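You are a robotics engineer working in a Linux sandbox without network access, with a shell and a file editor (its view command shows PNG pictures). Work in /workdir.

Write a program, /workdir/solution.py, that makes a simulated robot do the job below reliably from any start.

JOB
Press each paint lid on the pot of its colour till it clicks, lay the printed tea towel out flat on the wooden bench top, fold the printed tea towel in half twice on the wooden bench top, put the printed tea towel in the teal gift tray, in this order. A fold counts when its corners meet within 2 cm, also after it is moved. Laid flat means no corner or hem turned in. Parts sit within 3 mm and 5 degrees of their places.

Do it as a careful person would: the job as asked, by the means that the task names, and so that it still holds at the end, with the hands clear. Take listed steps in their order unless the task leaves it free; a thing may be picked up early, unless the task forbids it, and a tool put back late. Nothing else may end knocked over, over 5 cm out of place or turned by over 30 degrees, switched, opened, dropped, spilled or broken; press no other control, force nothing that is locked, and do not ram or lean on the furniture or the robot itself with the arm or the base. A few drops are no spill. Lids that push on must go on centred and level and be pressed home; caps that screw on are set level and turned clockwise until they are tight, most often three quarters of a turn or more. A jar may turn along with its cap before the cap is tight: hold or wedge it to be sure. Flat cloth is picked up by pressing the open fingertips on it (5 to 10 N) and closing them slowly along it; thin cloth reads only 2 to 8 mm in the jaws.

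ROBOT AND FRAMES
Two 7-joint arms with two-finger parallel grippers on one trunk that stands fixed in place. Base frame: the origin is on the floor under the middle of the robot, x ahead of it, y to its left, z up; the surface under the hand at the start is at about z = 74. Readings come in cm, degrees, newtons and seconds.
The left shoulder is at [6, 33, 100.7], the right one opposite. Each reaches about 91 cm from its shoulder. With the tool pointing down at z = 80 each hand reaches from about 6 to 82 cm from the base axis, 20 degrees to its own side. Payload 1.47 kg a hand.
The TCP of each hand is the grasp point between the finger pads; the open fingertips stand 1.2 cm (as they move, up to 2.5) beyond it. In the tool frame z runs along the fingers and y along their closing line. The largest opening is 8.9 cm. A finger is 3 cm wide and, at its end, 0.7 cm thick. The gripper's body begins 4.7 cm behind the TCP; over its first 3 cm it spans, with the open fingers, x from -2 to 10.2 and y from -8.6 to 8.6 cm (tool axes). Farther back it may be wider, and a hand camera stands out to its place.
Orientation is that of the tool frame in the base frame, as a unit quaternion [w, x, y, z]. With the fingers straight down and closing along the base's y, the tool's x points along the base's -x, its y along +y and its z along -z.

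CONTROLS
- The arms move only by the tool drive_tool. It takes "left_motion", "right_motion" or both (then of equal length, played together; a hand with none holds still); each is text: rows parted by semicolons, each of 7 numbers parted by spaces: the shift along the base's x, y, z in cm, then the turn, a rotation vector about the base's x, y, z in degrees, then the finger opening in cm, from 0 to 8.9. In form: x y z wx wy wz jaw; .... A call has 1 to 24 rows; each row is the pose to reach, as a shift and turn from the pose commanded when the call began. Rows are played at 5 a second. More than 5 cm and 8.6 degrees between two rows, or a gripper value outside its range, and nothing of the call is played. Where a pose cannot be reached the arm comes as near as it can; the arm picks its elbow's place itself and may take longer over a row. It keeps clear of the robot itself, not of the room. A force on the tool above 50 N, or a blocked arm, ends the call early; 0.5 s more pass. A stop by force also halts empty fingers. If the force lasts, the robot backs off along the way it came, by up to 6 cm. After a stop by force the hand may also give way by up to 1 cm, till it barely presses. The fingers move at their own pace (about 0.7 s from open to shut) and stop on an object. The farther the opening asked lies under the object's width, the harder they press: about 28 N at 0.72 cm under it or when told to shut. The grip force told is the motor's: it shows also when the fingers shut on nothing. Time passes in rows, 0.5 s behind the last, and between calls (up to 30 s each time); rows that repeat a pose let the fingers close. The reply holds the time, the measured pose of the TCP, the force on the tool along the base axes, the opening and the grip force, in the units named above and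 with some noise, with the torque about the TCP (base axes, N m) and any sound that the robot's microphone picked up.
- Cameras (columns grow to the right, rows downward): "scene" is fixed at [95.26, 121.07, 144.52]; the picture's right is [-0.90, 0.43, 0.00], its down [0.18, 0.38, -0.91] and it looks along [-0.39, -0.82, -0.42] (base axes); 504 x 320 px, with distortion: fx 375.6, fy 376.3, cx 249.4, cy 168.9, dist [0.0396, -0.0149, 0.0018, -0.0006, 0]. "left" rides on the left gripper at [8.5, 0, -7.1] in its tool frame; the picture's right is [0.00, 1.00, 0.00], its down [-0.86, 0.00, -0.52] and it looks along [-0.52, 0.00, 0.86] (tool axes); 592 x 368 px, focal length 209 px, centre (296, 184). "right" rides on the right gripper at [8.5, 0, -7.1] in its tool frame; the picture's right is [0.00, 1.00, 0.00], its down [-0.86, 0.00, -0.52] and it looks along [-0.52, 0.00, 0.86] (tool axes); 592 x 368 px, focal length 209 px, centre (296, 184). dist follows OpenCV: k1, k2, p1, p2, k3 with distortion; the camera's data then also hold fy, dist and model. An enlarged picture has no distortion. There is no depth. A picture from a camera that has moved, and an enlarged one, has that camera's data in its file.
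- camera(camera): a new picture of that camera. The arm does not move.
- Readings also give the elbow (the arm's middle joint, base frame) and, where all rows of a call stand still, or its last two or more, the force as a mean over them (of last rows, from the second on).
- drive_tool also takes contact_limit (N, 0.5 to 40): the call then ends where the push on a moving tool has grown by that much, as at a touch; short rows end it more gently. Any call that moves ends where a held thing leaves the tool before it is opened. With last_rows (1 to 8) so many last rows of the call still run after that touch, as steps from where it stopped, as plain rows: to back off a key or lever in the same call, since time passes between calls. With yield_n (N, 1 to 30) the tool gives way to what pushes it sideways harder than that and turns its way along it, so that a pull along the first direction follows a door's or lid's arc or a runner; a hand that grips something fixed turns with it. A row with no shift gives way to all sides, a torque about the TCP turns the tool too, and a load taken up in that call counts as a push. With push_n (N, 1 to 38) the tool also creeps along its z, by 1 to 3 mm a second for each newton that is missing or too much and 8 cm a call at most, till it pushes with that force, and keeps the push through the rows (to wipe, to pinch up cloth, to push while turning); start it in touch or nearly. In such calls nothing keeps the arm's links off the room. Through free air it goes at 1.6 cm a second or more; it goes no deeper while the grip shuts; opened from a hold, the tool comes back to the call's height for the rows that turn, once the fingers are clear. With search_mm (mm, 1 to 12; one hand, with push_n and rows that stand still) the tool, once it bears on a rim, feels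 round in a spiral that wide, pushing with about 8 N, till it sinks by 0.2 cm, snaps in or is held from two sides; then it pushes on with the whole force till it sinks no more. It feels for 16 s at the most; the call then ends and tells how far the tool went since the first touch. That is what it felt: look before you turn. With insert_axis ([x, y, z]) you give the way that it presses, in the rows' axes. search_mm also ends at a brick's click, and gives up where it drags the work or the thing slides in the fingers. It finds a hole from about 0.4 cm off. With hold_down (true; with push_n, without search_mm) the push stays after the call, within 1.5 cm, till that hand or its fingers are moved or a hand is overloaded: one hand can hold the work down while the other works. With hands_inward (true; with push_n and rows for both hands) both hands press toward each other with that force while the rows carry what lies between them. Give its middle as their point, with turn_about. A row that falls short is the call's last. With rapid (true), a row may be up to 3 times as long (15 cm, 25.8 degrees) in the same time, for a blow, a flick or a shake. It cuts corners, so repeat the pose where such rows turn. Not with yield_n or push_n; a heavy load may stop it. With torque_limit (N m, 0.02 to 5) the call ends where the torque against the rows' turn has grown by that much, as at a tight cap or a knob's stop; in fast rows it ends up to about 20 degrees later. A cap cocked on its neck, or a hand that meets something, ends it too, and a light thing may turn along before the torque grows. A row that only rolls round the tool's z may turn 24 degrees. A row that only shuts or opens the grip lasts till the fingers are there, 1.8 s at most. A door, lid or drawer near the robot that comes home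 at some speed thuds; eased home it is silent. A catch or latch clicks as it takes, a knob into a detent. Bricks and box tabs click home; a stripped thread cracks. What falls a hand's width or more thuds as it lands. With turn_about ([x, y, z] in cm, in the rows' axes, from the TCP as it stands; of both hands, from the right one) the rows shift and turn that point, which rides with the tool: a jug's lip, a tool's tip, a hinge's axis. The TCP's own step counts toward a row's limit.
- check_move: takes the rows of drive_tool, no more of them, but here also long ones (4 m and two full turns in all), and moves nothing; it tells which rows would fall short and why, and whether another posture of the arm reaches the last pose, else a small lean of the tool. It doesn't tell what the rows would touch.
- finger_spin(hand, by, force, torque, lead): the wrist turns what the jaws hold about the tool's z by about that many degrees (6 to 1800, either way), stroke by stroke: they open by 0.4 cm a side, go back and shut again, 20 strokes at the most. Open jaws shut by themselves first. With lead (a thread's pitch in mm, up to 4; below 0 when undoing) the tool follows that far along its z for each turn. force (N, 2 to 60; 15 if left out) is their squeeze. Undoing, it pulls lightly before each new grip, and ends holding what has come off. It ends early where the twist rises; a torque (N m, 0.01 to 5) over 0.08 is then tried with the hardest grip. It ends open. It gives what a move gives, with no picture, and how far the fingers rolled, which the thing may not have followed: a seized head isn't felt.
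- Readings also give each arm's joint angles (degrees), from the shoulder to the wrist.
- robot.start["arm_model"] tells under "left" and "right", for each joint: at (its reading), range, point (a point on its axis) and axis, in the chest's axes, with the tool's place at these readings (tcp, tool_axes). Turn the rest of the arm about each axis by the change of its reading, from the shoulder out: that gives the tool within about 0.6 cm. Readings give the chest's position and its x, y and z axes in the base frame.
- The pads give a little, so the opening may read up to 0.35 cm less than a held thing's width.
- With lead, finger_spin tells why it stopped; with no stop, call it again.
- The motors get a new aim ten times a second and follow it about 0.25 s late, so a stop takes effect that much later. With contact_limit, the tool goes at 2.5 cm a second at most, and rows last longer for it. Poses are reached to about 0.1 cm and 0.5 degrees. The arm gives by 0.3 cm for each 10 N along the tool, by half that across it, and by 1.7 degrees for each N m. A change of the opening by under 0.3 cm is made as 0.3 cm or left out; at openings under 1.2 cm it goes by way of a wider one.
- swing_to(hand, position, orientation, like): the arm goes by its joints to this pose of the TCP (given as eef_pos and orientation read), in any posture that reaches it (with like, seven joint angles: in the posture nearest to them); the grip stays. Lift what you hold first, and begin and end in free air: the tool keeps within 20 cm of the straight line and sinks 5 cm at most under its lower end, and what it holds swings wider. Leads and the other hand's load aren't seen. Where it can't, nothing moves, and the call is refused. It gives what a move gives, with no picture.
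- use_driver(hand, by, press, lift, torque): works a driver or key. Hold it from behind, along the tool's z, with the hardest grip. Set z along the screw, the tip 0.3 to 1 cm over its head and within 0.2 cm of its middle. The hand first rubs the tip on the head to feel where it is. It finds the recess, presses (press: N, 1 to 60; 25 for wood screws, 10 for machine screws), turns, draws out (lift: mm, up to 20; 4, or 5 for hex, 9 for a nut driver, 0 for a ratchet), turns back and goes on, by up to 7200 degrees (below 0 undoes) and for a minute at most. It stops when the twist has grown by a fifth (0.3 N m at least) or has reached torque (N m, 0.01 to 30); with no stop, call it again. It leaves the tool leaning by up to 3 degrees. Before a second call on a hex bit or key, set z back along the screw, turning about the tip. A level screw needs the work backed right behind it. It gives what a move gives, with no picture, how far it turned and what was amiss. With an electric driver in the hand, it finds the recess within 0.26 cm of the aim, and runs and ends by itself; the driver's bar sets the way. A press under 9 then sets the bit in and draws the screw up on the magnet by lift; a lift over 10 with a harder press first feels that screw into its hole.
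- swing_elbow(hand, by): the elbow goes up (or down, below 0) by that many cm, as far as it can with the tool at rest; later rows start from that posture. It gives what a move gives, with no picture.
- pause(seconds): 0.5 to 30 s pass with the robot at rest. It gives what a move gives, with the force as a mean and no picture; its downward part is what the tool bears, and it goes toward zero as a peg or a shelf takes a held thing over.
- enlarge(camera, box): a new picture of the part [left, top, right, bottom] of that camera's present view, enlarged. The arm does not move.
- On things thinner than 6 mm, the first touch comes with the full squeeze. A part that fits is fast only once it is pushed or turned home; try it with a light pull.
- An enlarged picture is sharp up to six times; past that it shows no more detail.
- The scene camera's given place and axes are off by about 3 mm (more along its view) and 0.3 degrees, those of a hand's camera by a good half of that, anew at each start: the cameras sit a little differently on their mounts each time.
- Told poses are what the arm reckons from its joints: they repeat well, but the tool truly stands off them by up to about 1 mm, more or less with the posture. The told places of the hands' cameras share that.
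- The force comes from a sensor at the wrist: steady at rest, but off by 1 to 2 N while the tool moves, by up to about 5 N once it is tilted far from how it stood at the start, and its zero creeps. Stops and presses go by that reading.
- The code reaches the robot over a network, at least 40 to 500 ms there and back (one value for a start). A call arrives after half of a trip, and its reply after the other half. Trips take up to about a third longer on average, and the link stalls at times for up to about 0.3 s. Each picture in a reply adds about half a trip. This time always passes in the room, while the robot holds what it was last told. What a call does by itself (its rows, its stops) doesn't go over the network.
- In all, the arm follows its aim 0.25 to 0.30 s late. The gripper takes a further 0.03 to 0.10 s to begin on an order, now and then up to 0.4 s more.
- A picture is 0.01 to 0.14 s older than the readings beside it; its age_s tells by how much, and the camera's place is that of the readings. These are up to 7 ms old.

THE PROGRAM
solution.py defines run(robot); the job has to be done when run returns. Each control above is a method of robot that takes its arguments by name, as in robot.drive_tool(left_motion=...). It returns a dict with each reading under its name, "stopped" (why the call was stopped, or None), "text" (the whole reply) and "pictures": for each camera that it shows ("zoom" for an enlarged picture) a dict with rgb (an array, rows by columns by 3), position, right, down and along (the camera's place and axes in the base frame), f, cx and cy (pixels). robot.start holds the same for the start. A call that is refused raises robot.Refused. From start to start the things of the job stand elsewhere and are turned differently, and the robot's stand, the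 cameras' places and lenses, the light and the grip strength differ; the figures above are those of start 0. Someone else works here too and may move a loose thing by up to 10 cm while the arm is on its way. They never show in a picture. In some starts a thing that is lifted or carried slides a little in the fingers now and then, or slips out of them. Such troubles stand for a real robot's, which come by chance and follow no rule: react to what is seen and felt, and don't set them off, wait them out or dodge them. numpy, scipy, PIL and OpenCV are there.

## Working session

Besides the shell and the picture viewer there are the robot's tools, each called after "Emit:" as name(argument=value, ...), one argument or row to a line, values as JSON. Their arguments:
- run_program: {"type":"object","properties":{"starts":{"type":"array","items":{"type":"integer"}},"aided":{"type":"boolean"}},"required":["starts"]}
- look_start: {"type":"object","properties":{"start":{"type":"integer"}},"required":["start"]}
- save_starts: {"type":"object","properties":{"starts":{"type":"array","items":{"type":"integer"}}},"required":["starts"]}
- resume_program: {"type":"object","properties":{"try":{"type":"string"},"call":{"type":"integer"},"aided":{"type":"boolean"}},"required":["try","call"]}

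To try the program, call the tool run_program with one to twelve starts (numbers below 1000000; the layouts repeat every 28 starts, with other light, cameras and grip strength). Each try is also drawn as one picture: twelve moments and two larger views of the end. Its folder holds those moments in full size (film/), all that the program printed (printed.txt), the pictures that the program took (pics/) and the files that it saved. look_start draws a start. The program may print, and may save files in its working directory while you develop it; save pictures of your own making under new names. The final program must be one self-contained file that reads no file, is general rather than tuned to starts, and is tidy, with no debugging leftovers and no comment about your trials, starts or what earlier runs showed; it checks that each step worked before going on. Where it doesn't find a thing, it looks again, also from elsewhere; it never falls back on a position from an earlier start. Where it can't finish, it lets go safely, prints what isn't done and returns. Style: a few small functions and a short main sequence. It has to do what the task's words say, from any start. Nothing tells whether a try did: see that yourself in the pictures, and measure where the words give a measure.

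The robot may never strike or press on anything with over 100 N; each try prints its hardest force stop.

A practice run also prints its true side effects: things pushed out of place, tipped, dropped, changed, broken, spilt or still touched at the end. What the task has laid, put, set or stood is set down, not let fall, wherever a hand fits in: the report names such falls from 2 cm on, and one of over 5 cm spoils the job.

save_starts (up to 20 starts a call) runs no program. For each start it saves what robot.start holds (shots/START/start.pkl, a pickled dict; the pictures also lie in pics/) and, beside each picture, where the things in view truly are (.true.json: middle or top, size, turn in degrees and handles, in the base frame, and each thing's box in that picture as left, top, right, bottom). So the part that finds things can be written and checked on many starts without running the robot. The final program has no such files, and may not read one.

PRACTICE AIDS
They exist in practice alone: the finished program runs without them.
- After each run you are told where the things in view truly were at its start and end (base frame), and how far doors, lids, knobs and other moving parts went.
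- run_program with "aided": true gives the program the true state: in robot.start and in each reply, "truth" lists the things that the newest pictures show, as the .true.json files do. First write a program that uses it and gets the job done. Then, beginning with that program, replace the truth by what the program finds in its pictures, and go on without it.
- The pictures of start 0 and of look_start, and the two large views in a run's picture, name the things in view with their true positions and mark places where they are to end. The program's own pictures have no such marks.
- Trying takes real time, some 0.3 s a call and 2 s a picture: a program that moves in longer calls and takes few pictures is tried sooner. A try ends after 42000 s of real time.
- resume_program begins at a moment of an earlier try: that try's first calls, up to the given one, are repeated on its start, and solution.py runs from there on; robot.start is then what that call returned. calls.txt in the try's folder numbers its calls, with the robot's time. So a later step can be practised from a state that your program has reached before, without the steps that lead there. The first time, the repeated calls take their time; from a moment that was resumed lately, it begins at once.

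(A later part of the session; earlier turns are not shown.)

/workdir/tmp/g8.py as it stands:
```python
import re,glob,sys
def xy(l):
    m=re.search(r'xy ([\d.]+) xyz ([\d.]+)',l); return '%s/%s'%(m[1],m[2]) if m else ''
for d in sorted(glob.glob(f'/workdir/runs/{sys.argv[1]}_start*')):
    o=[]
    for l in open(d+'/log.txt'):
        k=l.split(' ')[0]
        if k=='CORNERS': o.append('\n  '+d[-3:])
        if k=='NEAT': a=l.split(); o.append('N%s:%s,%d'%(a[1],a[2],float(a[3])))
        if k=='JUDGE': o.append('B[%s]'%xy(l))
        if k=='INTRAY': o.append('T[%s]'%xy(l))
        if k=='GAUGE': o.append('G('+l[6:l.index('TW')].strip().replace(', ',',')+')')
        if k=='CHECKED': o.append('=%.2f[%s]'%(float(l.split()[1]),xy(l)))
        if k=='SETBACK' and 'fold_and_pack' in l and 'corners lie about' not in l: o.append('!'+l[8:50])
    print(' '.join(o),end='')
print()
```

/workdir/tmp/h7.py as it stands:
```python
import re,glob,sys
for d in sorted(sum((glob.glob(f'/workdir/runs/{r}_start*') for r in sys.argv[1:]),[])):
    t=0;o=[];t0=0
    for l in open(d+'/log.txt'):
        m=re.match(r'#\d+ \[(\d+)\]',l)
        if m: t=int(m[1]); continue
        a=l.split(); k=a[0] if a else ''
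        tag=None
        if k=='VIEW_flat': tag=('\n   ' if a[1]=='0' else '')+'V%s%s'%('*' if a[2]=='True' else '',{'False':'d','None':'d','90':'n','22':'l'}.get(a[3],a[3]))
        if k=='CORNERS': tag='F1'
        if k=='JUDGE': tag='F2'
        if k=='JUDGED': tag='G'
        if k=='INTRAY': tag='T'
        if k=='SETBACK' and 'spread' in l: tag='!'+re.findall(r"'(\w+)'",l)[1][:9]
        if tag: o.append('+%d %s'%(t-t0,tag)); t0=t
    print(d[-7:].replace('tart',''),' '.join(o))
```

Emit:
run_program(
  starts=[700,701,702,705,707,710,711,714,718,720,723,727],
  aided=true,
)

```text
start 700: the program ran to its end; ended at 1545 s after 943 calls; force stops 0; side effects: paints orange on the floor; picture: runs/061_start700/film.png
truly, at the start (base frame, cm): red paint lid middle [47.2, -58.1, 74.6], turned -89.0 degrees; yellow paint lid middle [45.0, -41.0, 75.5], turned 146.0 degrees; green paint lid middle [44.1, -49.3, 75.5], turned -155.0 degrees; blue paint lid middle [44.6, -25.8, 74.6], turned 47.0 degrees; orange paint lid middle [33.1, -56.0, 74.6], turned 83.0 degrees; black paint lid middle [31.2, -45.9, 75.3], turned 20.0 degrees; printed tea towel middle [69.3, 38.0, 76.0], its own corners [[74.9, 43.7, 74.1], [67.6, 44.2, 74.1], [71.0, 39.6, 74.8], [73.3, 43.3, 75.2]], 21% lying open; wooden bench top top [67.3, -7.8, 74.0], turned 90.0 degrees; towel tray top [40.1, 30.5, 74.4], turned -89.0 degrees; teal gift tray middle [40.1, 30.5, 75.7], turned -89.0 degrees; lid board middle [41.3, -44.8, 74.4], turned -90.0 degrees; paint set middle [60.3, -43.8, 76.1], turned -90.0 degrees
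truly, at the end (base frame, cm): red paint lid middle [57.6, -38.4, 78.0], turned -89.0 degrees; yellow paint lid middle [57.6, -43.8, 78.0], turned 70.0 degrees; green paint lid middle [57.6, -49.2, 78.0], turned -156.0 degrees; blue paint lid middle [63.0, -38.4, 78.0], turned 47.0 degrees; black paint lid middle [63.0, -49.2, 78.0], turned 17.0 degrees; printed tea towel middle [57.9, -10.7, 74.4], its own corners [[34.1, -29.1, 74.1], [34.4, 0.8, 76.4], [79.0, 5.7, 76.1], [78.4, -22.5, 74.1]], 79% lying open; wooden bench top top [67.3, -7.8, 74.0], turned 90.0 degrees; towel tray top [40.1, 30.5, 74.4], turned -89.0 degrees; teal gift tray middle [40.1, 30.5, 75.7], turned -89.0 degrees
Folding anew: the corners lay about 2.7 cm apart on the bench
Folding anew: the corners lie about 99.0 cm apart in the tray

start 701: the program ran to its end; ended at 1231 s after 692 calls; force stops 0; side effects: none; picture: runs/061_start701/film.png
truly, at the start (base frame, cm): red paint lid middle [42.4, -52.3, 75.5], turned -168.0 degrees; yellow paint lid middle [56.9, -65.4, 74.6], turned -110.0 degrees; green paint lid middle [33.5, -46.1, 74.6], turned -35.0 degrees; blue paint lid middle [44.1, -61.1, 74.6], turned 162.0 degrees; orange paint lid middle [50.0, -47.0, 75.5], turned 10.0 degrees; black paint lid middle [43.1, -36.4, 74.6], turned -105.0 degrees; printed tea towel middle [77.2, 37.0, 76.0], its own corners [[81.7, 43.6, 74.1], [74.3, 42.7, 74.1], [78.6, 38.8, 74.8], [80.2, 42.9, 75.3]], 21% lying open; wooden bench top top [72.3, -12.8, 74.0], turned 90.0 degrees; towel tray top [44.8, 27.6, 74.4], turned -88.0 degrees; teal gift tray middle [44.8, 27.6, 75.7], turned -88.0 degrees; lid board middle [46.3, -49.8, 74.4], turned -90.0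 degrees; paint set middle [65.3, -48.8, 76.1], turned -90.0 degrees
truly, at the end (base frame, cm): red paint lid middle [62.2, -43.1, 78.0], turned 153.0 degrees; yellow paint lid middle [62.3, -48.5, 78.0], turned -109.0 degrees; green paint lid middle [62.3, -53.9, 78.0], turned -34.0 degrees; blue paint lid middle [67.6, -43.1, 78.0], turned 162.0 degrees; orange paint lid middle [67.7, -48.5, 78.0], turned -38.0 degrees; black paint lid middle [67.7, -53.9, 78.0], turned -104.0 degrees; printed tea towel middle [62.6, 5.6, 75.5], its own corners [[56.4, -10.8, 75.1], [62.3, 12.8, 75.3], [62.3, 9.5, 76.0], [68.1, 9.9, 74.3]], 30% lying open; wooden bench top top [72.3, -12.8, 74.0], turned 90.0 degrees; towel tray top [44.8, 27.6, 74.4], turned -88.0 degrees; teal gift tray middle [44.8, 27.6, 75.7], turned -88.0 degrees
Folding anew: the corners lie about 99.0 cm apart in the tray
Folding anew: the pile is untidy

start 702: the program ran to its end; ended at 1543 s after 855 calls; force stops 0; side effects: none; picture: runs/061_start702/film.png
truly, at the start (base frame, cm): red paint lid middle [26.0, -60.3, 75.2], turned 143.0 degrees; yellow paint lid middle [38.0, -43.4, 74.6], turned -95.0 degrees; green paint lid middle [26.8, -41.7, 74.6], turned 40.0 degrees; blue paint lid middle [32.7, -57.0, 75.5], turned 116.0 degrees; orange paint lid middle [43.4, -58.9, 75.5], turned -80.0 degrees; black paint lid middle [30.3, -72.3, 74.6], turned 141.0 degrees; printed tea towel middle [63.6, 24.0, 76.0], its own corners [[70.3, 28.4, 74.1], [63.1, 30.4, 74.1], [65.6, 25.1, 74.8], [68.6, 28.4, 75.2]], 21% lying open; wooden bench top top [62.3, -22.8, 74.0], turned 90.0 degrees; towel tray top [36.3, 16.3, 74.4], turned -92.0 degrees; lid board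 middle [36.3, -59.8, 74.4], turned -90.0 degrees; teal gift tray middle [36.3, 16.3, 75.7], turned -92.0 degrees
truly, at the end (base frame, cm): red paint lid middle [52.3, -53.4, 78.0], turned 140.0 degrees; yellow paint lid middle [52.4, -58.8, 78.0], turned -95.0 degrees; green paint lid middle [52.4, -64.2, 78.0], turned 40.0 degrees; blue paint lid middle [57.7, -53.4, 78.0], turned 164.0 degrees; orange paint lid middle [73.3, -13.3, 74.6], turned 156.0 degrees; black paint lid middle [57.8, -64.2, 78.0], turned 141.0 degrees; printed tea towel middle [62.7, -24.5, 75.0], its own corners [[64.5, -19.5, 74.1], [74.6, -6.3, 74.1], [74.0, -46.7, 74.1], [40.2, -40.3, 75.7]], 52% lying open; wooden bench top top [62.3, -22.8, 74.0], turned 90.0 degrees; towel tray top [36.3, 16.3, 74.4], turned -92.0 degrees
Folding anew: the corners lay about 3.0 cm apart on the bench

start 705: the program ran to its end; ended at 1396 s after 766 calls; force stops 0; side effects: none; picture: runs/061_start705/film.png
truly, at the start (base frame, cm): red paint lid middle [31.1, -52.5, 74.6], turned -98.0 degrees; yellow paint lid middle [40.1, -42.3, 75.5], turned 172.0 degrees; green paint lid middle [43.4, -54.8, 74.6], turned -79.0 degrees; blue paint lid middle [28.9, -44.2, 75.5], turned -168.0 degrees; orange paint lid middle [27.8, -18.4, 74.6], turned -151.0 degrees; black paint lid middle [40.5, -16.3, 74.6], turned 35.0 degrees; printed tea towel middle [64.8, 44.6, 76.0], its own corners [[69.6, 51.0, 74.1], [62.2, 50.5, 74.1], [66.3, 46.4, 74.8], [68.0, 50.5, 75.3]], 21% lying open; wooden bench top top [62.3, -2.8, 74.0], turned 90.0 degrees; towel tray top [34.7, 37.5, 74.4], turned -88.0 degrees; paint set middle [55.3, -38.8, 76.1], turned -90.0 degrees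; teal gift tray middle [34.7, 37.5, 75.7], turned -88.0 degrees; lid board middle [36.3, -40.6, 74.4], turned -90.0 degrees
truly, at the end (base frame, cm): red paint lid middle [52.4, -33.2, 78.0], turned -101.0 degrees; yellow paint lid middle [52.3, -38.6, 78.0], turned -117.0 degrees; green paint lid middle [52.2, -44.0, 78.0], turned -83.0 degrees; blue paint lid middle [57.8, -33.3, 78.0], turned -118.0 degrees; orange paint lid middle [57.7, -38.7, 78.0], turned -152.0 degrees; black paint lid middle [57.6, -44.1, 78.0], turned 35.0 degrees; printed tea towel middle [62.3, 12.7, 76.1], its own corners [[56.6, 9.8, 75.8], [64.0, 11.4, 74.1], [62.4, 11.3, 74.1], [57.5, 10.7, 75.9]], 16% lying open; wooden bench top top [62.3, -2.8, 74.0], turned 90.0 degrees; towel tray top [34.7, 37.5, 74.4], turned -88.0 degrees
Folding anew: the pile is untidy
Folding anew: the corners lie about 99.0 cm apart in the tray
Folding anew: the fingers did not get the towel

start 707: the program ran to its end; ended at 1583 s after 855 calls; force stops 0; side effects: tea towel is still touched; picture: runs/061_start707/film.png
truly, at the start (base frame, cm): red paint lid middle [56.6, -78.6, 74.6], turned 113.0 degrees; yellow paint lid middle [36.3, -53.1, 74.6], turned 44.0 degrees; green paint lid middle [43.4, -80.9, 74.6], turned 101.0 degrees; blue paint lid middle [45.4, -61.9, 75.5], turned 69.0 degrees; orange paint lid middle [35.4, -60.8, 75.5], turned 28.0 degrees; black paint lid middle [30.8, -71.1, 75.1], turned 17.0 degrees; printed tea towel middle [69.6, 17.8, 76.0], its own corners [[73.3, 24.8, 74.1], [66.1, 23.2, 74.1], [70.7, 19.8, 74.8], [71.8, 24.1, 75.3]], 21% lying open; wooden bench top top [67.3, -27.8, 74.0], turned 90.0 degrees; towel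 tray top [42.1, 11.2, 74.4], turned -91.0 degrees; teal gift tray middle [42.1, 11.2, 75.7], turned -91.0 degrees; lid board middle [41.3, -64.8, 74.4], turned -90.0 degrees
truly, at the end (base frame, cm): red paint lid middle [57.7, -58.2, 78.0], turned 110.0 degrees; yellow paint lid middle [57.5, -63.6, 78.0], turned 43.0 degrees; green paint lid middle [57.4, -69.0, 78.0], turned 100.0 degrees; blue paint lid middle [63.1, -58.4, 78.0], turned 130.0 degrees; orange paint lid middle [62.9, -63.8, 78.0], turned 16.0 degrees; black paint lid middle [58.7, -49.0, 74.6], turned 24.0 degrees; printed tea towel middle [46.9, -11.1, 76.9], its own corners [[46.0, -9.4, 81.0], [47.9, -8.1, 79.9], [45.6, -7.4, 75.6], [48.8, -7.4, 80.7]], 14% lying open; wooden bench top top [67.3, -27.8, 74.0], turned 90.0 degrees; towel tray top [42.1, 11.2, 74.4], turned -91.0 degrees; teal gift tray middle [42.1, 11.2, 75.7], turned -91.0 degrees; lid board middle [41.3, -64.8, 74.4], turned -90.0 degrees; paint set middle [60.2, -63.7, 76.1], turned -92.0 degrees
Folding anew: the corners lie about 99.0 cm apart in the tray
Folding anew: the fingers did not get the towel

start 710: the program ran to its end; ended at 1460 s after 827 calls; force stops 0; side effects: none; picture: runs/061_start710/film.png
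truly, at the start (base frame, cm): red paint lid middle [33.1, -56.5, 74.6], turned 138.0 degrees; yellow paint lid middle [28.5, -26.5, 74.6], turned -31.0 degrees; green paint lid middle [42.2, -57.1, 74.6], turned 23.0 degrees; blue paint lid middle [52.4, -21.1, 74.6], turned 87.0 degrees; orange paint lid middle [24.5, -44.9, 74.6], turned 155.0 degrees; black paint lid middle [24.7, -34.8, 74.6], turned 55.0 degrees; printed tea towel middle [62.6, 42.3, 76.0], its own corners [[65.2, 49.9, 74.1], [58.3, 47.1, 74.1], [63.5, 44.4, 74.8], [63.9, 48.8, 75.1]], 21% lying open; wooden bench top top [62.3, -2.8, 74.0], turned 90.0 degrees; towel tray top [34.5, 38.9, 74.4], turned -90.0 degrees; paint set middle [55.3, -38.8, 76.1], turned -90.0 degrees; teal gift tray middle [34.5, 38.9, 75.7], turned -90.0 degrees; lid board middle [37.5, -41.4, 74.4], turned -90.0 degrees
truly, at the end (base frame, cm): red paint lid middle [51.8, -33.5, 78.0], turned 140.0 degrees; yellow paint lid middle [52.0, -38.9, 78.0], turned -30.0 degrees; green paint lid middle [52.1, -44.3, 78.0], turned 24.0 degrees; blue paint lid middle [57.2, -33.4, 78.0], turned 88.0 degrees; orange paint lid middle [57.4, -38.8, 78.0], turned 53.0 degrees; black paint lid middle [57.5, -44.2, 78.0], turned 59.0 degrees; printed tea towel middle [54.0, 2.2, 74.2], its own corners [[71.1, 19.1, 74.2], [77.7, -14.5, 74.1], [29.3, -14.4, 74.1], [31.5, 20.4, 74.9]], 92% lying open; wooden bench top top [62.3, -2.8, 74.0], turned 90.0 degrees; towel tray top [34.5, 38.9, 74.4], turned -90.0 degrees
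Folding anew: the corners lay about 2.9 cm apart on the bench
Folding anew: the corners lie about 99.0 cm apart in the tray
Folding anew: the corners lay about 3.3 cm apart on the bench

start 711: the program ran to its end; ended at 1423 s after 804 calls; force stops 0; side effects: none; picture: runs/061_start711/film.png
truly, at the start (base frame, cm): red paint lid middle [45.0, -50.0, 75.3], turned 109.0 degrees; yellow paint lid middle [32.2, -60.9, 75.2], turned 73.0 degrees; green paint lid middle [45.7, -72.8, 74.6], turned -126.0 degrees; blue paint lid middle [38.8, -50.3, 75.2], turned -159.0 degrees; orange paint lid middle [37.4, -75.2, 74.6], turned -5.0 degrees; black paint lid middle [37.7, -41.4, 74.6], turned -41.0 degrees; printed tea towel middle [66.4, 24.3, 76.0], its own corners [[72.1, 30.0, 74.1], [64.7, 30.5, 74.1], [68.1, 25.9, 74.8], [70.5, 29.6, 75.3]], 21% lying open; wooden bench top top [67.3, -22.8, 74.0], turned 90.0 degrees; towel tray top [41.7, 15.7, 74.4], turned -90.0 degrees; teal gift tray middle [41.7, 15.7, 75.7], turned -90.0 degrees; lid board middle [42.4, -57.4, 74.4], turned -81.0 degrees
truly, at the end (base frame, cm): red paint lid middle [57.4, -53.4, 78.0], turned -170.0 degrees; yellow paint lid middle [57.2, -58.8, 78.0], turned 66.0 degrees; green paint lid middle [57.0, -64.2, 78.0], turned -126.0 degrees; blue paint lid middle [62.8, -53.5, 78.0], turned -77.0 degrees; orange paint lid middle [62.6, -58.9, 78.0], turned -10.0 degrees; black paint lid middle [62.4, -64.3, 78.0], turned -41.0 degrees; printed tea towel middle [60.1, -17.2, 74.3], its own corners [[37.5, 0.6, 75.5], [34.9, -32.2, 74.1], [75.2, -35.0, 74.1], [74.2, -5.1, 74.2]], 85% lying open; wooden bench top top [67.3, -22.8, 74.0], turned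 90.0 degrees; towel tray top [41.7, 15.7, 74.4], turned -90.0 degrees
Folding anew: the corners lay about 2.6 cm apart on the bench
Folding anew: the corners lie about 99.0 cm apart in the tray
Folding anew: the corners lay about 4.7 cm apart on the bench

start 714: the program ran to its end; ended at 1273 s after 730 calls; force stops 0; side effects: none; picture: runs/061_start714/film.png
truly, at the start (base frame, cm): red paint lid middle [55.4, -65.6, 74.6], turned 168.0 degrees; yellow paint lid middle [35.7, -57.3, 75.1], turned 109.0 degrees; green paint lid middle [57.7, -32.3, 74.6], turned -61.0 degrees; blue paint lid middle [41.2, -65.5, 74.6], turned 101.0 degrees; orange paint lid middle [49.9, -51.9, 75.5], turned -170.0 degrees; black paint lid middle [43.3, -54.2, 75.5], turned 84.0 degrees; printed tea towel middle [74.0, 37.8, 76.0], its own corners [[79.3, 43.8, 74.1], [71.9, 43.9, 74.1], [75.6, 39.5, 74.8], [77.7, 43.4, 75.2]], 21% lying open; wooden bench top top [72.3, -12.8, 74.0], turned 90.0 degrees; towel tray top [45.8, 28.3, 74.4], turned -90.0 degrees; teal gift tray middle [45.8, 28.3, 75.7], turned -90.0 degrees; lid board middle [46.3, -49.8, 74.4], turned -90.0 degrees
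truly, at the end (base frame, cm): red paint lid middle [62.6, -43.4, 78.0], turned 168.0 degrees; yellow paint lid middle [62.6, -48.8, 78.0], turned 65.0 degrees; green paint lid middle [62.6, -54.2, 78.0], turned -62.0 degrees; blue paint lid middle [68.0, -43.4, 78.0], turned 101.0 degrees; orange paint lid middle [68.0, -48.8, 78.0], turned -171.0 degrees; black paint lid middle [68.0, -54.2, 78.0], turned 173.0 degrees; printed tea towel middle [60.8, -1.6, 74.2], its own corners [[84.3, -20.9, 74.1], [83.9, 5.6, 74.8], [39.6, 7.9, 75.7], [35.6, -16.1, 74.1]], 87% lying open; wooden bench top top [72.3, -12.8, 74.0], turned 90.0 degrees; towel tray top [45.8, 28.3, 74.4], turned -90.0 degrees; teal gift tray middle [45.8, 28.3, 75.7], turned -90.0 degrees
Folding anew: the fingers did not get the towel
Folding anew: the corners lie about 99.0 cm apart in the tray

start 718: the program ran to its end; ended at 1361 s after 820 calls; force stops 0; side effects: none; picture: runs/061_start718/film.png
truly, at the start (base frame, cm): red paint lid middle [53.4, -44.2, 74.6], turned -120.0 degrees; yellow paint lid middle [51.8, -64.5, 75.5], turned -77.0 degrees; green paint lid middle [36.7, -58.7, 75.1], turned 150.0 degrees; blue paint lid middle [39.2, -77.6, 74.6], turned -121.0 degrees; orange paint lid middle [45.3, -69.0, 75.5], turned -90.0 degrees; black paint lid middle [53.4, -81.5, 74.6], turned -89.0 degrees; printed tea towel middle [72.6, 19.3, 76.0], its own corners [[79.5, 23.3, 74.1], [72.5, 25.7, 74.1], [74.6, 20.3, 74.8], [77.9, 23.4, 75.2]], 21% lying open; wooden bench top top [72.3, -27.8, 74.0], turned 90.0 degrees; towel tray top [46.3, 12.8, 74.4], turned -94.0 degrees; teal gift tray middle [46.3, 12.8, 75.7], turned -94.0 degrees
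truly, at the end (base frame, cm): red paint lid middle [62.2, -58.2, 78.0], turned -119.0 degrees; yellow paint lid middle [62.4, -63.6, 78.0], turned -75.0 degrees; green paint lid middle [62.5, -69.0, 78.0], turned -168.0 degrees; blue paint lid middle [67.6, -58.1, 78.0], turned -125.0 degrees; orange paint lid middle [67.8, -63.5, 78.0], turned -67.0 degrees; black paint lid middle [67.9, -68.9, 78.0], turned -89.0 degrees; printed tea towel middle [63.9, -19.2, 74.3], its own corners [[77.5, -0.7, 75.0], [87.3, -31.1, 75.7], [41.3, -38.1, 74.1], [40.3, -3.3, 75.1]], 88% lying open; wooden bench top top [72.3, -27.8, 74.0], turned 90.0 degrees; towel tray top [46.3, 12.8, 74.4], turned -94.0 degrees
Folding anew: the pile is untidy
Folding anew: the fingers did not get the whole edge
Folding anew: the corners lay about 2.9 cm apart on the bench

start 720: the program ran to its end; ended at 1543 s after 843 calls; force stops 0; side effects: tea towel is still touched; picture: runs/061_start720/film.png
truly, at the start (base frame, cm): red paint lid middle [38.6, -46.7, 75.5], turned 157.0 degrees; yellow paint lid middle [27.2, -64.2, 74.6], turned 158.0 degrees; green paint lid middle [45.4, -44.8, 75.3], turned 11.0 degrees; blue paint lid middle [43.3, -54.0, 75.5], turned 9.0 degrees; orange paint lid middle [26.3, -47.2, 75.3], turned -168.0 degrees; black paint lid middle [23.5, -57.1, 74.6], turned -3.0 degrees; printed tea towel middle [62.5, 30.0, 76.0], its own corners [[67.8, 36.0, 74.1], [60.4, 36.1, 74.1], [64.1, 31.7, 74.8], [66.2, 35.6, 75.3]], 21% lying open; wooden bench top top [62.3, -12.8, 74.0], turned 90.0 degrees; towel tray top [34.6, 30.4, 74.4], turned -91.0 degrees; teal gift tray middle [34.6, 30.4, 75.7], turned -91.0 degrees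; lid board middle [36.3, -49.8, 74.4], turned -90.0 degrees; paint set middle [55.3, -48.8, 76.1], turned -90.0 degrees
truly, at the end (base frame, cm): red paint lid middle [52.5, -42.4, 78.0], turned 95.0 degrees; yellow paint lid middle [52.3, -47.8, 78.0], turned 157.0 degrees; green paint lid middle [52.1, -53.2, 78.0], turned 16.0 degrees; blue paint lid middle [57.9, -42.6, 78.0], turned -3.0 degrees; orange paint lid middle [57.7, -48.0, 78.0], turned -169.0 degrees; black paint lid middle [57.5, -53.4, 78.0], turned -3.0 degrees; printed tea towel middle [36.5, -11.3, 83.2], its own corners [[35.1, 6.6, 102.8], [36.1, -20.2, 101.0], [29.7, -34.1, 74.1], [39.4, -13.8, 75.6]], 28% lying open; wooden bench top top [62.3, -12.8, 74.0], turned 90.0 degrees; towel tray top [34.6, 30.4, 74.4], turned -91.0 degrees; teal gift tray middle [34.6, 30.4, 75.7], turned -91.0 degrees; lid board middle [36.3, -49.8, 74.4], turned -90.0 degrees; paint set middle [55.0, -47.9, 76.1], turned -92.0 degrees
Folding anew: the corners lay about 3.5 cm apart on the bench
Folding anew: the corners lay about 3.5 cm apart on the bench
Folding anew: the corners lie about 99.0 cm apart in the tray

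start 723: the program ran to its end; ended at 1291 s after 708 calls; force stops 0; side effects: none; picture: runs/061_start723/film.png
truly, at the start (base frame, cm): red paint lid middle [34.1, -30.6, 74.6], turned -122.0 degrees; yellow paint lid middle [61.5, -52.7, 74.6], turned 114.0 degrees; green paint lid middle [35.0, -50.6, 74.6], turned 73.0 degrees; blue paint lid middle [46.6, -18.7, 74.6], turned -142.0 degrees; orange paint lid middle [56.1, -43.9, 75.4], turned -118.0 degrees; black paint lid middle [43.1, -27.7, 74.6], turned 113.0 degrees; printed tea towel middle [73.0, 44.3, 76.0], its own corners [[79.6, 48.8, 74.1], [72.4, 50.7, 74.1], [74.9, 45.4, 74.8], [77.9, 48.8, 75.3]], 21% lying open; wooden bench top top [72.3, -2.8, 74.0], turned 90.0 degrees; towel tray top [46.0, 36.8, 74.4], turned -87.0 degrees; teal gift tray middle [46.0, 36.8, 75.7], turned -87.0 degrees; lid board middle [46.3, -39.8, 74.4], turned -90.0 degrees; paint set middle [65.3, -38.8, 76.1], turned -90.0 degrees
truly, at the end (base frame, cm): red paint lid middle [62.0, -33.3, 78.0], turned -120.0 degrees; yellow paint lid middle [62.0, -38.7, 78.0], turned 116.0 degrees; green paint lid middle [62.1, -44.1, 78.0], turned 75.0 degrees; blue paint lid middle [67.4, -33.3, 78.0], turned -140.0 degrees; orange paint lid middle [67.4, -38.7, 78.0], turned -104.0 degrees; black paint lid middle [67.5, -44.1, 78.0], turned 113.0 degrees; printed tea towel middle [60.9, -1.5, 74.2], its own corners [[36.3, 16.6, 74.5], [35.8, -17.8, 74.7], [83.6, -18.8, 74.1], [84.5, 14.1, 75.2]], 99% lying open; wooden bench top top [72.3, -2.8, 74.0], turned 90.0 degrees; towel tray top [46.0, 36.8, 74.4], turned -87.0 degrees; teal gift tray middle [46.0, 36.8, 75.7], turned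 -87.0 degrees
Folding anew: the corners lay about 4.5 cm apart on the bench
Folding anew: the corners lie about 99.0 cm apart in the tray

start 727: the program ran to its end; ended at 1319 s after 766 calls; force stops 0; side effects: none; picture: runs/061_start727/film.png
truly, at the start (base frame, cm): red paint lid middle [34.8, -36.2, 74.6], turned -83.0 degrees; yellow paint lid middle [43.3, -57.4, 75.2], turned -153.0 degrees; green paint lid middle [36.7, -56.9, 75.1], turned 102.0 degrees; blue paint lid middle [52.8, -54.6, 75.5], turned 87.0 degrees; orange paint lid middle [52.1, -45.6, 75.5], turned 80.0 degrees; black paint lid middle [66.5, -63.4, 74.6], turned 56.0 degrees; printed tea towel middle [75.1, 35.4, 76.0], its own corners [[80.6, 41.1, 74.1], [73.2, 41.5, 74.1], [76.7, 36.9, 74.8], [79.0, 40.7, 75.2]], 21% lying open; wooden bench top top [72.3, -12.8, 74.0], turned 90.0 degrees; towel tray top [45.1, 26.6, 74.4], turned -93.0 degrees; teal gift tray middle [45.1, 26.6, 75.7], turned -93.0 degrees
truly, at the end (base frame, cm): red paint lid middle [61.4, -43.0, 78.0], turned -86.0 degrees; yellow paint lid middle [61.2, -48.4, 78.0], turned -71.0 degrees; green paint lid middle [60.9, -53.8, 78.0], turned 48.0 degrees; blue paint lid middle [66.8, -43.3, 78.0], turned 52.0 degrees; orange paint lid middle [66.5, -48.7, 78.0], turned 91.0 degrees; black paint lid middle [66.3, -54.1, 78.0], turned 57.0 degrees; printed tea towel middle [60.6, -9.4, 74.2], its own corners [[35.4, -27.2, 74.1], [37.6, 5.9, 75.6], [84.4, 8.0, 75.0], [83.9, -26.3, 75.4]], 99% lying open; wooden bench top top [72.3, -12.8, 74.0], turned 90.0 degrees; towel tray top [45.1, 26.6, 74.4], turned -93.0 degrees; teal gift tray middle [45.1, 26.6, 75.7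], turned -93.0 degrees
Folding anew: the corners lay about 2.6 cm apart on the bench
Folding anew: the corners lay about 2.2 cm apart on the bench
Folding anew: the corners lie about 99.0 cm apart in the tray
```

```bash
cd /workdir; for s in 700 702 707; do echo == $s; sed '/^LIDS/q' runs/061_start$s/log.txt | grep -v "^#" | cut -c1-230 | sed -e "s/{'name.*'centre'/ C/" | tail -42; done
```

```text
== 700
LIDFIT orange [47.07, -5.7, 75.01, -1.45, -0.53] 0.7599999904632568  C: [47.1, -5.7, 74.6], 'size': [4.1, 4.1, 1.2], 'yaw': 84.0, 'tilt': 0, 'foot_top_z': [74.0, 75.2]}
RIMFIT orange [62.95, -43.9, 78.36, 0.0, 0.0] 0.7400000095367432 red
SETBACK orange the lid slipped out
SETBACK orange lid or pot not found
SETBACK orange lid or pot not found
FISHED 0.0
FISHED 0.0
FISHED 0.0
FISHED 0.0
SETBACK orange lid or pot not found
LIDFIT orange [33.67, -48.3, 75.82, 7.97, -3.03] 0.07000000029802322  C: [63.1, 45.1, 0.6], 'size': [4.1, 4.1, 1.2], 'yaw': -61.0, 'tilt': 180, 'foot_top_z': [0.0, 1.2]}
SETBACK orange the lid is not where it was
SETBACK orange lid or pot not found
LIDFIT orange [32.61, -49.15, 75.28, 26.67, 9.0] 0.09000000357627869  C: [63.1, 45.1, 0.6], 'size': [4.1, 4.1, 1.2], 'yaw': -61.0, 'tilt': 180, 'foot_top_z': [0.0, 1.2]}
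SETBACK orange the lid is not where it was
FISHED 0.0
FISHED 0.0
FISHED 0.0
FISHED 0.0
LIDFIT orange [33.73, -49.08, 75.16, 22.31, -3.52] 0.09000000357627869  C: [63.1, 45.1, 0.6], 'size': [4.1, 4.1, 1.2], 'yaw': -61.0, 'tilt': 180, 'foot_top_z': [0.0, 1.2]}
SETBACK orange the lid is not where it was
SETBACK orange lid or pot not found
SETBACK orange lid or pot not found
LIDFIT orange [33.5, -49.65, 75.45, 12.79, 4.55] 0.09000000357627869  C: [63.1, 45.1, 0.6], 'size': [4.1, 4.1, 1.2], 'yaw': -61.0, 'tilt': 180, 'foot_top_z': [0.0, 1.2]}
SETBACK orange the lid is not where it was
FISHED 0.0
FISHED 0.0
FISHED 0.0
FISHED 0.0
LIDFIT blue [44.55, -25.9, 74.79, -1.01, 0.95] 0.8500000238418579  C: [44.6, -25.8, 74.6], 'size': [4.1, 4.1, 1.2], 'yaw': 47.0, 'tilt': 0, 'foot_top_z': [74.0, 75.2]}
RIMFIT blue [62.96, -38.49, 78.34, 0.0, 0.0] 0.8399999737739563 blue
INHAND blue [-0.04, -0.05, 0.29, -1.36, 1.21] 0.8799999952316284  C: [62.9, -38.3, 85.4], 'size': [4.1, 4.1, 1.2], 'yaw': 47.0, 'tilt': 0, 'foot_top_z': [84.8, 86.0]}
SET [-0.0, -0.0, 0.0, 0.0, -0.11, 0.11]
SEATED True [-0.0, -0.0, 0.0, 0.0, -0.11, 0.11]
LIDFIT black [31.13, -45.97, 75.41, 21.82, 0.01] 0.8899999856948853  C: [31.2, -45.9, 75.3], 'size': [4.1, 4.1, 1.2], 'yaw': 20.0, 'tilt': 22, 'foot_top_z': [73.8, 76.8]}
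SETBACK black the lid lay tilted
LIDFIT black [47.14, -5.78, 75.0, 2.44, 1.0] 0.7699999809265137  C: [47.1, -5.7, 74.6], 'size': [4.1, 4.1, 1.2], 'yaw': 16.0, 'tilt': 0, 'foot_top_z': [74.0, 75.2]}
RIMFIT black [62.9, -49.3, 78.31, 0.0, 0.0] 0.8399999737739563 black
INHAND black [-0.19, -0.04, -0.02, -0.6, -1.64] 0.8799999952316284  C: [62.9, -49.3, 85.0], 'size': [4.1, 4.1, 1.2], 'yaw': 16.0, 'tilt': 1, 'foot_top_z': [84.4, 85.7]}
SET [-0.04, 0.02, -0.0, -0.11, 0.0, 0.46]
SEATED True [-0.04, 0.02, -0.0, -0.11, 0.0, 0.46]
LIDS {'orange'} 5 621.65
== 702
RIMFIT orange [57.85, -58.7, 78.39, 0.0, 0.0] 0.6899999976158142 red
SETBACK orange the pot is not to be seen
LIDFIT orange [41.54, -19.44, 74.99, 0.11, 1.04] 0.800000011920929  C: [41.5, -19.4, 74.6], 'size': [4.1, 4.1, 1.2], 'yaw': -83.0, 'tilt': 0, 'foot_top_z': [74.0, 75.2]}
RIMFIT orange [57.81, -58.73, 78.35, 0.0, 0.0] 0.6899999976158142 red
RIMFIT orange [57.84, -58.7, 78.41, 0.0, 0.0] 0.7200000286102295 red
SETBACK orange the pot is not to be seen
LIDFIT orange [41.43, -19.29, 74.94, -0.32, -1.42] 0.7799999713897705  C: [41.4, -19.4, 74.6], 'size': [4.1, 4.1, 1.2], 'yaw': -83.0, 'tilt': 0, 'foot_top_z': [74.0, 75.2]}
SETBACK orange the lid slipped out
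LIDFIT orange [54.0, -45.78, 73.73, -0.38, -0.57] 0.7400000095367432  C: [54.3, -46.2, 74.6], 'size': [4.1, 4.1, 1.2], 'yaw': 80.0, 'tilt': 180, 'foot_top_z': [74.0, 75.2]}
RIMFIT orange [57.85, -58.73, 78.41, 0.0, 0.0] 0.6800000071525574 red
RIMFIT orange [57.82, -58.68, 78.37, 0.0, 0.0] 0.6200000047683716 black
INHAND orange [0.3, 0.07, 0.89, 0.23, -0.0] 0.7200000286102295  C: [58.2, -59.0, 85.9], 'size': [4.1, 4.1, 1.2], 'yaw': 79.0, 'tilt': 180, 'foot_top_z': [85.2, 86.5]}
SET [0.01, 0.02, 0.78, 0.23, -0.23, -0.23]
SEATED False [0.07, -0.23, 0.78, -1.15, 0.34, -0.12]
LIDFIT orange [41.56, -19.31, 75.02, -1.41, 0.45] 0.7599999904632568  C: [41.5, -19.4, 74.6], 'size': [4.1, 4.1, 1.2], 'yaw': -170.0, 'tilt': 0, 'foot_top_z': [74.0, 75.2]}
RIMFIT orange [57.84, -58.7, 78.38, 0.0, 0.0] 0.7200000286102295 red
RIMFIT orange [57.85, -58.69, 78.4, 0.0, 0.0] 0.6899999976158142 red
SETBACK orange the pot is not to be seen
LIDFIT orange [41.46, -19.19, 75.02, -1.04, 0.15] 0.7599999904632568  C: [41.3, -19.3, 74.6], 'size': [4.1, 4.1, 1.2], 'yaw': -171.0, 'tilt': 0, 'foot_top_z': [74.0, 75.2]}
RIMFIT orange [57.83, -58.7, 78.39, 0.0, 0.0] 0.6899999976158142 red
RIMFIT orange [57.83, -58.67, 78.37, 0.0, 0.0] 0.6800000071525574 red
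SETBACK orange the pot is not to be seen
LIDFIT orange [41.44, -19.32, 74.99, 0.01, -0.71] 0.7699999809265137  C: [41.4, -19.5, 74.6], 'size': [4.1, 4.1, 1.2], 'yaw': -172.0, 'tilt': 0, 'foot_top_z': [74.0, 75.2]}
RIMFIT orange [57.83, -58.7, 78.35, 0.0, 0.0] 0.699999988079071 red
SETBACK orange the lid slipped out
LIDFIT orange [44.47, -22.57, 75.07, -0.39, 1.39] 0.7699999809265137  C: [44.4, -22.6, 74.6], 'size': [4.1, 4.1, 1.2], 'yaw': -120.0, 'tilt': 180, 'foot_top_z': [74.0, 75.2]}
RIMFIT orange [57.8, -58.72, 78.4, 0.0, 0.0] 0.6800000071525574 red
RIMFIT orange [57.85, -58.7, 78.39, 0.0, 0.0] 0.6200000047683716 black
INHAND orange [0.03, 0.09, 0.26, -0.54, 0.25] 0.7099999785423279  C: [57.9, -59.0, 85.2], 'size': [4.1, 4.1, 1.2], 'yaw': -119.0, 'tilt': 180, 'foot_top_z': [84.6, 85.8]}
SET [0.04, 0.02, 0.83, 0.0, 0.34, -0.11]
SEATED False [0.09, -0.24, 0.82, -0.92, 0.46, 0.11]
LIDFIT orange [41.64, -19.18, 74.97, -0.9, -0.49] 0.7900000214576721  C: [41.6, -19.3, 74.6], 'size': [4.1, 4.1, 1.2], 'yaw': 20.0, 'tilt': 0, 'foot_top_z': [74.0, 75.2]}
RIMFIT orange [57.82, -58.68, 78.37, 0.0, 0.0] 0.699999988079071 red
RIMFIT orange [57.84, -58.68, 78.38, 0.0, 0.0] 0.6899999976158142 red
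SETBACK orange the pot is not to be seen
LIDFIT orange [40.58, -19.43, 75.1, -11.19, -8.28] 0.029999999329447746  C: [48.1, -35.3, 74.6], 'size': [4.1, 4.1, 1.2], 'yaw': 25.0, 'tilt': 0, 'foot_top_z': [74.0, 75.2]}
SETBACK orange the lid is not where it was
FISHED 0.0
FISHED 0.0
FISHED 0.0
FISHED 0.0
LIDS {'orange'} 5 765.55
== 707
SET [-0.0, 0.05, 0.39, 0.0, 0.11, -0.34]
SEATED True [-0.02, 0.04, -0.07, 0.0, 0.34, -0.23]
LIDFIT blue [45.36, -62.11, 75.36, -1.65, -0.46] 0.7900000214576721  C: [45.4, -61.9, 75.5], 'size': [4.1, 4.1, 1.2], 'yaw': 69.0, 'tilt': 0, 'foot_top_z': [74.9, 76.1]}
RIMFIT blue [63.0, -58.43, 78.08, 0.0, 0.0] 0.6700000166893005 blue
INHAND blue [-0.15, -0.14, 0.3, -0.8, -0.71] 0.8799999952316284  C: [63.0, -58.6, 85.7], 'size': [4.1, 4.1, 1.2], 'yaw': 129.0, 'tilt': 1, 'foot_top_z': [85.1, 86.3]}
SET [-0.01, 0.0, 0.51, 0.0, 0.34, -0.0]
SEATED True [-0.07, 0.04, -0.06, 0.11, 0.8, 0.68]
LIDFIT black [30.81, -71.31, 74.92, 13.16, 6.68] 0.8199999928474426  C: [30.9, -71.1, 75.1], 'size': [4.1, 4.1, 1.2], 'yaw': 17.0, 'tilt': 15, 'foot_top_z': [73.9, 76.3]}
SETBACK black the lid lay tilted
LIDFIT black [47.17, -25.11, 74.7, 1.69, 0.29] 0.7099999785423279  C: [47.1, -24.9, 74.6], 'size': [4.1, 4.1, 1.2], 'yaw': -12.0, 'tilt': 0, 'foot_top_z': [74.0, 75.2]}
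SETBACK black the lid slipped out
SETBACK black lid or pot not found
SETBACK black lid or pot not found
FISHED 0.0
FISHED 0.0
FISHED 0.0
FISHED 0.0
LIDFIT black [58.22, -49.87, 73.24, -2.16, 2.91] 0.75  C: [58.4, -49.3, 74.6], 'size': [4.1, 4.1, 1.2], 'yaw': 25.0, 'tilt': 180, 'foot_top_z': [74.0, 75.2]}
SETBACK black the fingers did not get the lid
LIDFIT black [57.97, -49.19, 73.32, 0.27, -0.72] 0.7599999904632568  C: [58.4, -49.3, 74.6], 'size': [4.1, 4.1, 1.2], 'yaw': 25.0, 'tilt': 180, 'foot_top_z': [74.0, 75.2]}
SETBACK black the fingers did not get the lid
LIDFIT black [57.93, -49.61, 73.34, 0.03, -0.39] 0.7799999713897705  C: [58.4, -49.3, 74.6], 'size': [4.1, 4.1, 1.2], 'yaw': 25.0, 'tilt': 180, 'foot_top_z': [74.0, 75.2]}
SETBACK black the fingers did not get the lid
LIDFIT black [57.99, -49.58, 73.32, 1.31, 0.53] 0.7699999809265137  C: [58.4, -49.3, 74.6], 'size': [4.1, 4.1, 1.2], 'yaw': 25.0, 'tilt': 180, 'foot_top_z': [74.0, 75.2]}
SETBACK black the fingers did not get the lid
FISHED 0.0
FISHED 0.0
FISHED 0.0
FISHED 0.0
LIDFIT black [58.67, -49.72, 73.57, 9.58, 2.84] 0.7099999785423279  C: [58.4, -49.3, 74.6], 'size': [4.1, 4.1, 1.2], 'yaw': 25.0, 'tilt': 180, 'foot_top_z': [74.0, 75.2]}
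SETBACK black the fingers did not get the lid
LIDFIT black [58.14, -48.92, 73.29, -4.29, -2.33] 0.7200000286102295  C: [58.4, -49.3, 74.6], 'size': [4.1, 4.1, 1.2], 'yaw': 25.0, 'tilt': 180, 'foot_top_z': [74.0, 75.2]}
SETBACK black the fingers did not get the lid
LIDFIT black [58.39, -49.72, 73.48, -16.91, -7.32] 0.7400000095367432  C: [58.4, -49.3, 74.6], 'size': [4.1, 4.1, 1.2], 'yaw': 25.0, 'tilt': 180, 'foot_top_z': [74.0, 75.2]}
SETBACK black the fingers did not get the lid
LIDFIT black [57.94, -49.23, 73.3, 1.19, 0.13] 0.7599999904632568  C: [58.4, -49.3, 74.6], 'size': [4.1, 4.1, 1.2], 'yaw': 25.0, 'tilt': 180, 'foot_top_z': [74.0, 75.2]}
SETBACK black the fingers did not get the lid
FISHED 0.0
FISHED 0.0
FISHED 0.0
FISHED 0.0
LIDS {'black'} 5 556.58
```

```bash
cd /workdir && python tmp/g8.py 061; python tmp/h7.py 061; grep -h "^LIDS" runs/061_start*/log.txt
```

```text
  700 N2:8,906 N4:4,467 B[2.3/2.4] G([1.08,0.87] 0.13 [0.12,1.88] 2.67) =2.67[3.3/3.3] !the corners lay about 2.7 cm apart on the  
  700 N2:8,905 N4:4,479 B[1.2/1.6] G([1.29,0.88] 0.09 [0.03,0.07] 1.56) =1.56[1.3/1.5] T[2.6/2.6] N4:4,445 =2.20[2.6/2.6]
  701 N2:8,920 N4:4,473 B[1.1/1.5] G([1.36,0.97] 0.11 [-0.25,-0.14] 1.67) =1.67[1.2/1.4] T[2.6/2.6] N4:4,462 =2.42[2.6/2.6] 
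  701 N2:8,904 N4:3,516 !the pile is untidy ['fold_and_pack', 'neat
  702 N2:8,893 N4:4,452 B[23.4/23.4] G([0.7,1.0] -0.02 [0.64,-0.45] 1.45) =3.00[23.3/23.3] !the corners lay about 3.0 cm apart on the 
  705 N2:8,938 N4:4,528 !the pile is untidy ['fold_and_pack', 'neat 
  705 N2:8,915 N4:4,473 B[2.0/2.0] G([1.6,1.0] 0.08 [-0.01,0.11] 1.89) =1.89[2.0/2.0] T[2.6/2.6] N4:4,468 G([1.3,0.94] 0.08 [0.53,0.43] 1.87) =1.87[2.7/2.7] 
  705 N2:8,910 N4:4,485 B[2.4/2.4] =2.39[2.4/2.4] !the fingers did not get the towel ['fold_a
  707 N2:8,888 N4:4,454 B[2.4/2.6] G([1.29,1.32] 0.11 [-0.19,-0.27] 1.85) =1.85[2.5/2.6] T[2.9/2.9] N4:4,445 =2.86[2.7/2.8] 
  707 N2:8,877 N4:3,474 B[19.4/19.4] =3.22[19.4/19.4] !the fingers did not get the towel ['fold_a
  710 N2:8,915 N4:4,480 B[3.1/3.1] =2.86[3.1/3.1] !the corners lay about 2.9 cm apart on the  
  710 N2:8,921 N4:4,481 B[2.2/2.2] G([0.76,1.53] 0.11 [0.09,0.17] 1.71) =1.71[2.4/2.4] T[3.9/3.9] N4:4,486 =2.58[3.9/3.9] 
  710 N2:8,889 N4:4,452 B[3.0/3.4] =3.30[2.9/3.2] !the corners lay about 3.3 cm apart on the 
  711 N2:8,896 N4:4,472 B[2.2/2.4] =2.58[2.1/2.1] !the corners lay about 2.6 cm apart on the  
  711 N2:8,891 N4:4,459 B[21.6/21.7] G([0.8,1.63] 0.07 [0.17,0.19] 1.81) =1.81[21.7/21.8] T[1.7/2.1] N4:4,460 =2.35[1.7/1.8] 
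  711 N2:8,899 N4:4,462 B[1.9/2.5] =4.71[2.0/2.3] !the corners lay about 4.7 cm apart on the 
  714 N2:8,887 N4:4,461 B[2.1/2.2] =2.20[2.2/2.3] !the fingers did not get the towel ['fold_a 
  714 N2:8,889 N4:3,449 B[25.3/25.3] G([1.4,1.0] 0.11 [-0.33,0.22] 1.72) =1.72[25.3/25.3] T[19.0/19.0] N4:3,428 =2.20[19.0/19.0]
  718 N2:8,902 N4:4,515 !the pile is untidy ['fold_and_pack', 'neat 
  718 N2:8,887 N4:4,458 B[2.1/2.2] G([0.53,1.4] 0.12 [0.35,0.23] 1.52) =1.52[2.1/2.2] !the fingers did not get the whole edge ['f 
  718 N2:8,881 N4:4,464 B[2.5/2.5] =2.86[2.3/2.4] !the corners lay about 2.9 cm apart on the 
  720 N2:8,900 N4:4,469 B[2.2/2.2] =3.45[2.2/2.2] !the corners lay about 3.5 cm apart on the  
  720 N2:8,831 N4:4,442 B[2.3/2.5] =3.49[2.2/2.4] !the corners lay about 3.5 cm apart on the  
  720 N2:8,889 N4:4,453 B[1.6/1.8] G([1.64,0.9] 0.1 [-0.27,-0.03] 1.87) =1.87[1.3/1.6] T[3.4/3.4] N4:4,442 =3.06[3.6/3.6]
  723 N2:8,902 N4:4,460 B[1.5/2.1] =4.50[1.5/1.6] !the corners lay about 4.5 cm apart on the  
  723 N2:8,899 N4:4,463 B[1.4/1.9] G([0.6,0.53] 0.14 [0.3,-0.06] 0.8) =0.80[1.4/1.7] T[4.8/5.0] N4:4,441 =3.22[5.3/5.3]
  727 N2:8,883 N4:4,438 B[3.2/3.3] =2.58[3.1/3.2] !the corners lay about 2.6 cm apart on the  
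  727 N2:8,875 N4:4,460 B[2.5/2.9] =2.20[2.6/2.9] !the corners lay about 2.2 cm apart on the  
  727 N2:8,870 N4:4,433 B[1.3/1.9] G([1.27,0.73] 0.16 [-0.2,0.25] 1.46) =1.46[1.3/1.7] T[2.4/2.5] N4:4,454 =3.06[2.5/2.5]
700 +626 
   Vd +531 !pull_taut +66 Vd +547 V*n +185 V*n +117 F1 +347 F2 +541 
   Vd +430 Vn +112 V*n +91 F1 +191 F2 +151 G +409 T +52 
   Vd +912 Vd
701 +304 
   Vd +837 V*n +176 V*n +136 F1 +257 F2 +167 G +379 T +135 
   Vd +1000 V*n +140 V*n +98 F1 +240 
   Vd +330 !take_ear +97 Vd +842 Vn +89 !pull_taut +70 Vd
702 +771 
   Vd +232 !take_diag +11 Vd +495 V*d +655 !pull_taut +71 Vd +456 !take_ear +77 Vd +707 Vn +134 V*n +116 F1 +340 F2 +665 
   Vd +983 Vd
705 +343 
   Vd +675 !take_ear +44 Vd +512 V*n +163 V*n +133 F1 +236 
   Vd +603 V*n +155 V*n +127 F1 +218 F2 +107 G +162 T +150 
   Vd +817 V*n +158 V*n +134 F1 +213 F2 +517 
   Vd
707 +562 
   Vd +714 V*n +158 V*n +143 F1 +243 F2 +151 G +401 T +46 
   Vd +898 Vd +373 !take_ear +146 Vd +903 Vn +177 Vn +162 V*n +129 F1 +342 F2
710 +512 
   Vd +829 Vn +165 V*n +136 F1 +230 F2 +421 
   Vd +568 Vn +136 V*n +125 F1 +174 F2 +122 G +255 T +46 
   Vd +608 Vn +143 V*n +175 F1 +235 F2 +442 
   Vn
711 +375 
   Vd +726 Vn +155 V*n +173 F1 +246 F2 +415 
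   Vd +606 Vn +166 V*n +129 F1 +287 F2 +96 G +167 T +97 
   Vd +973 V*n +152 V*n +130 F1 +220 F2 +497 
   Vn
714 +312 
   Vd +672 Vn +150 V*n +125 F1 +218 F2 +464 
   Vd +1117 Vd +420 Vn +114 V*n +100 F1 +231 F2 +105 G +167 T +41 
   Vd +867 Vn +161 Vn
718 +279 
   Vd +790 Vn +173 V*n +115 F1 +312 
   Vd +807 Vn +144 V*n +125 F1 +225 F2 +132 G +311 
   Vd +772 Vd +482 Vn +147 Vn +154 Vn +165 V*d +122 F1 +191 F2 +339 
   Vn
720 +554 
   Vd +658 Vn +160 V*n +142 F1 +221 F2 +421 
   Vd +642 V*n +156 V*n +124 F1 +209 F2 +357 
   Vd +506 Vn +137 V*n +118 F1 +220 F2 +146 G +216 T +46 
   Vd
723 +321 
   Vd +636 !pull_taut +64 Vd +427 !take_ear +90 Vd +855 Vn +174 V*n +129 F1 +214 F2 +364 
   Vn +116 V*n +96 F1 +150 F2 +173 G +226 T +34 
   Vd +1366 V*n
727 +383 
   Vd +692 V*n +170 V*n +132 F1 +236 F2 +383 
   Vn +160 V*n +124 F1 +351 F2 +459 
   Vn +156 V*n +83 F1 +208 F2 +131 G +225 T +41 
   Vd +664 Vn +79 !pull_taut +66 Vd +531 Vn
LIDS {'orange'} 5 621.65
LIDS set() 6 298.9
LIDS {'orange'} 5 765.55
LIDS set() 6 337.18
LIDS {'black'} 5 556.58
LIDS set() 6 504.2
LIDS set() 6 369.56
LIDS set() 6 306.45
LIDS set() 6 274.15
LIDS set() 6 548.55
LIDS set() 6 315.86
LIDS set() 6 377.72
```

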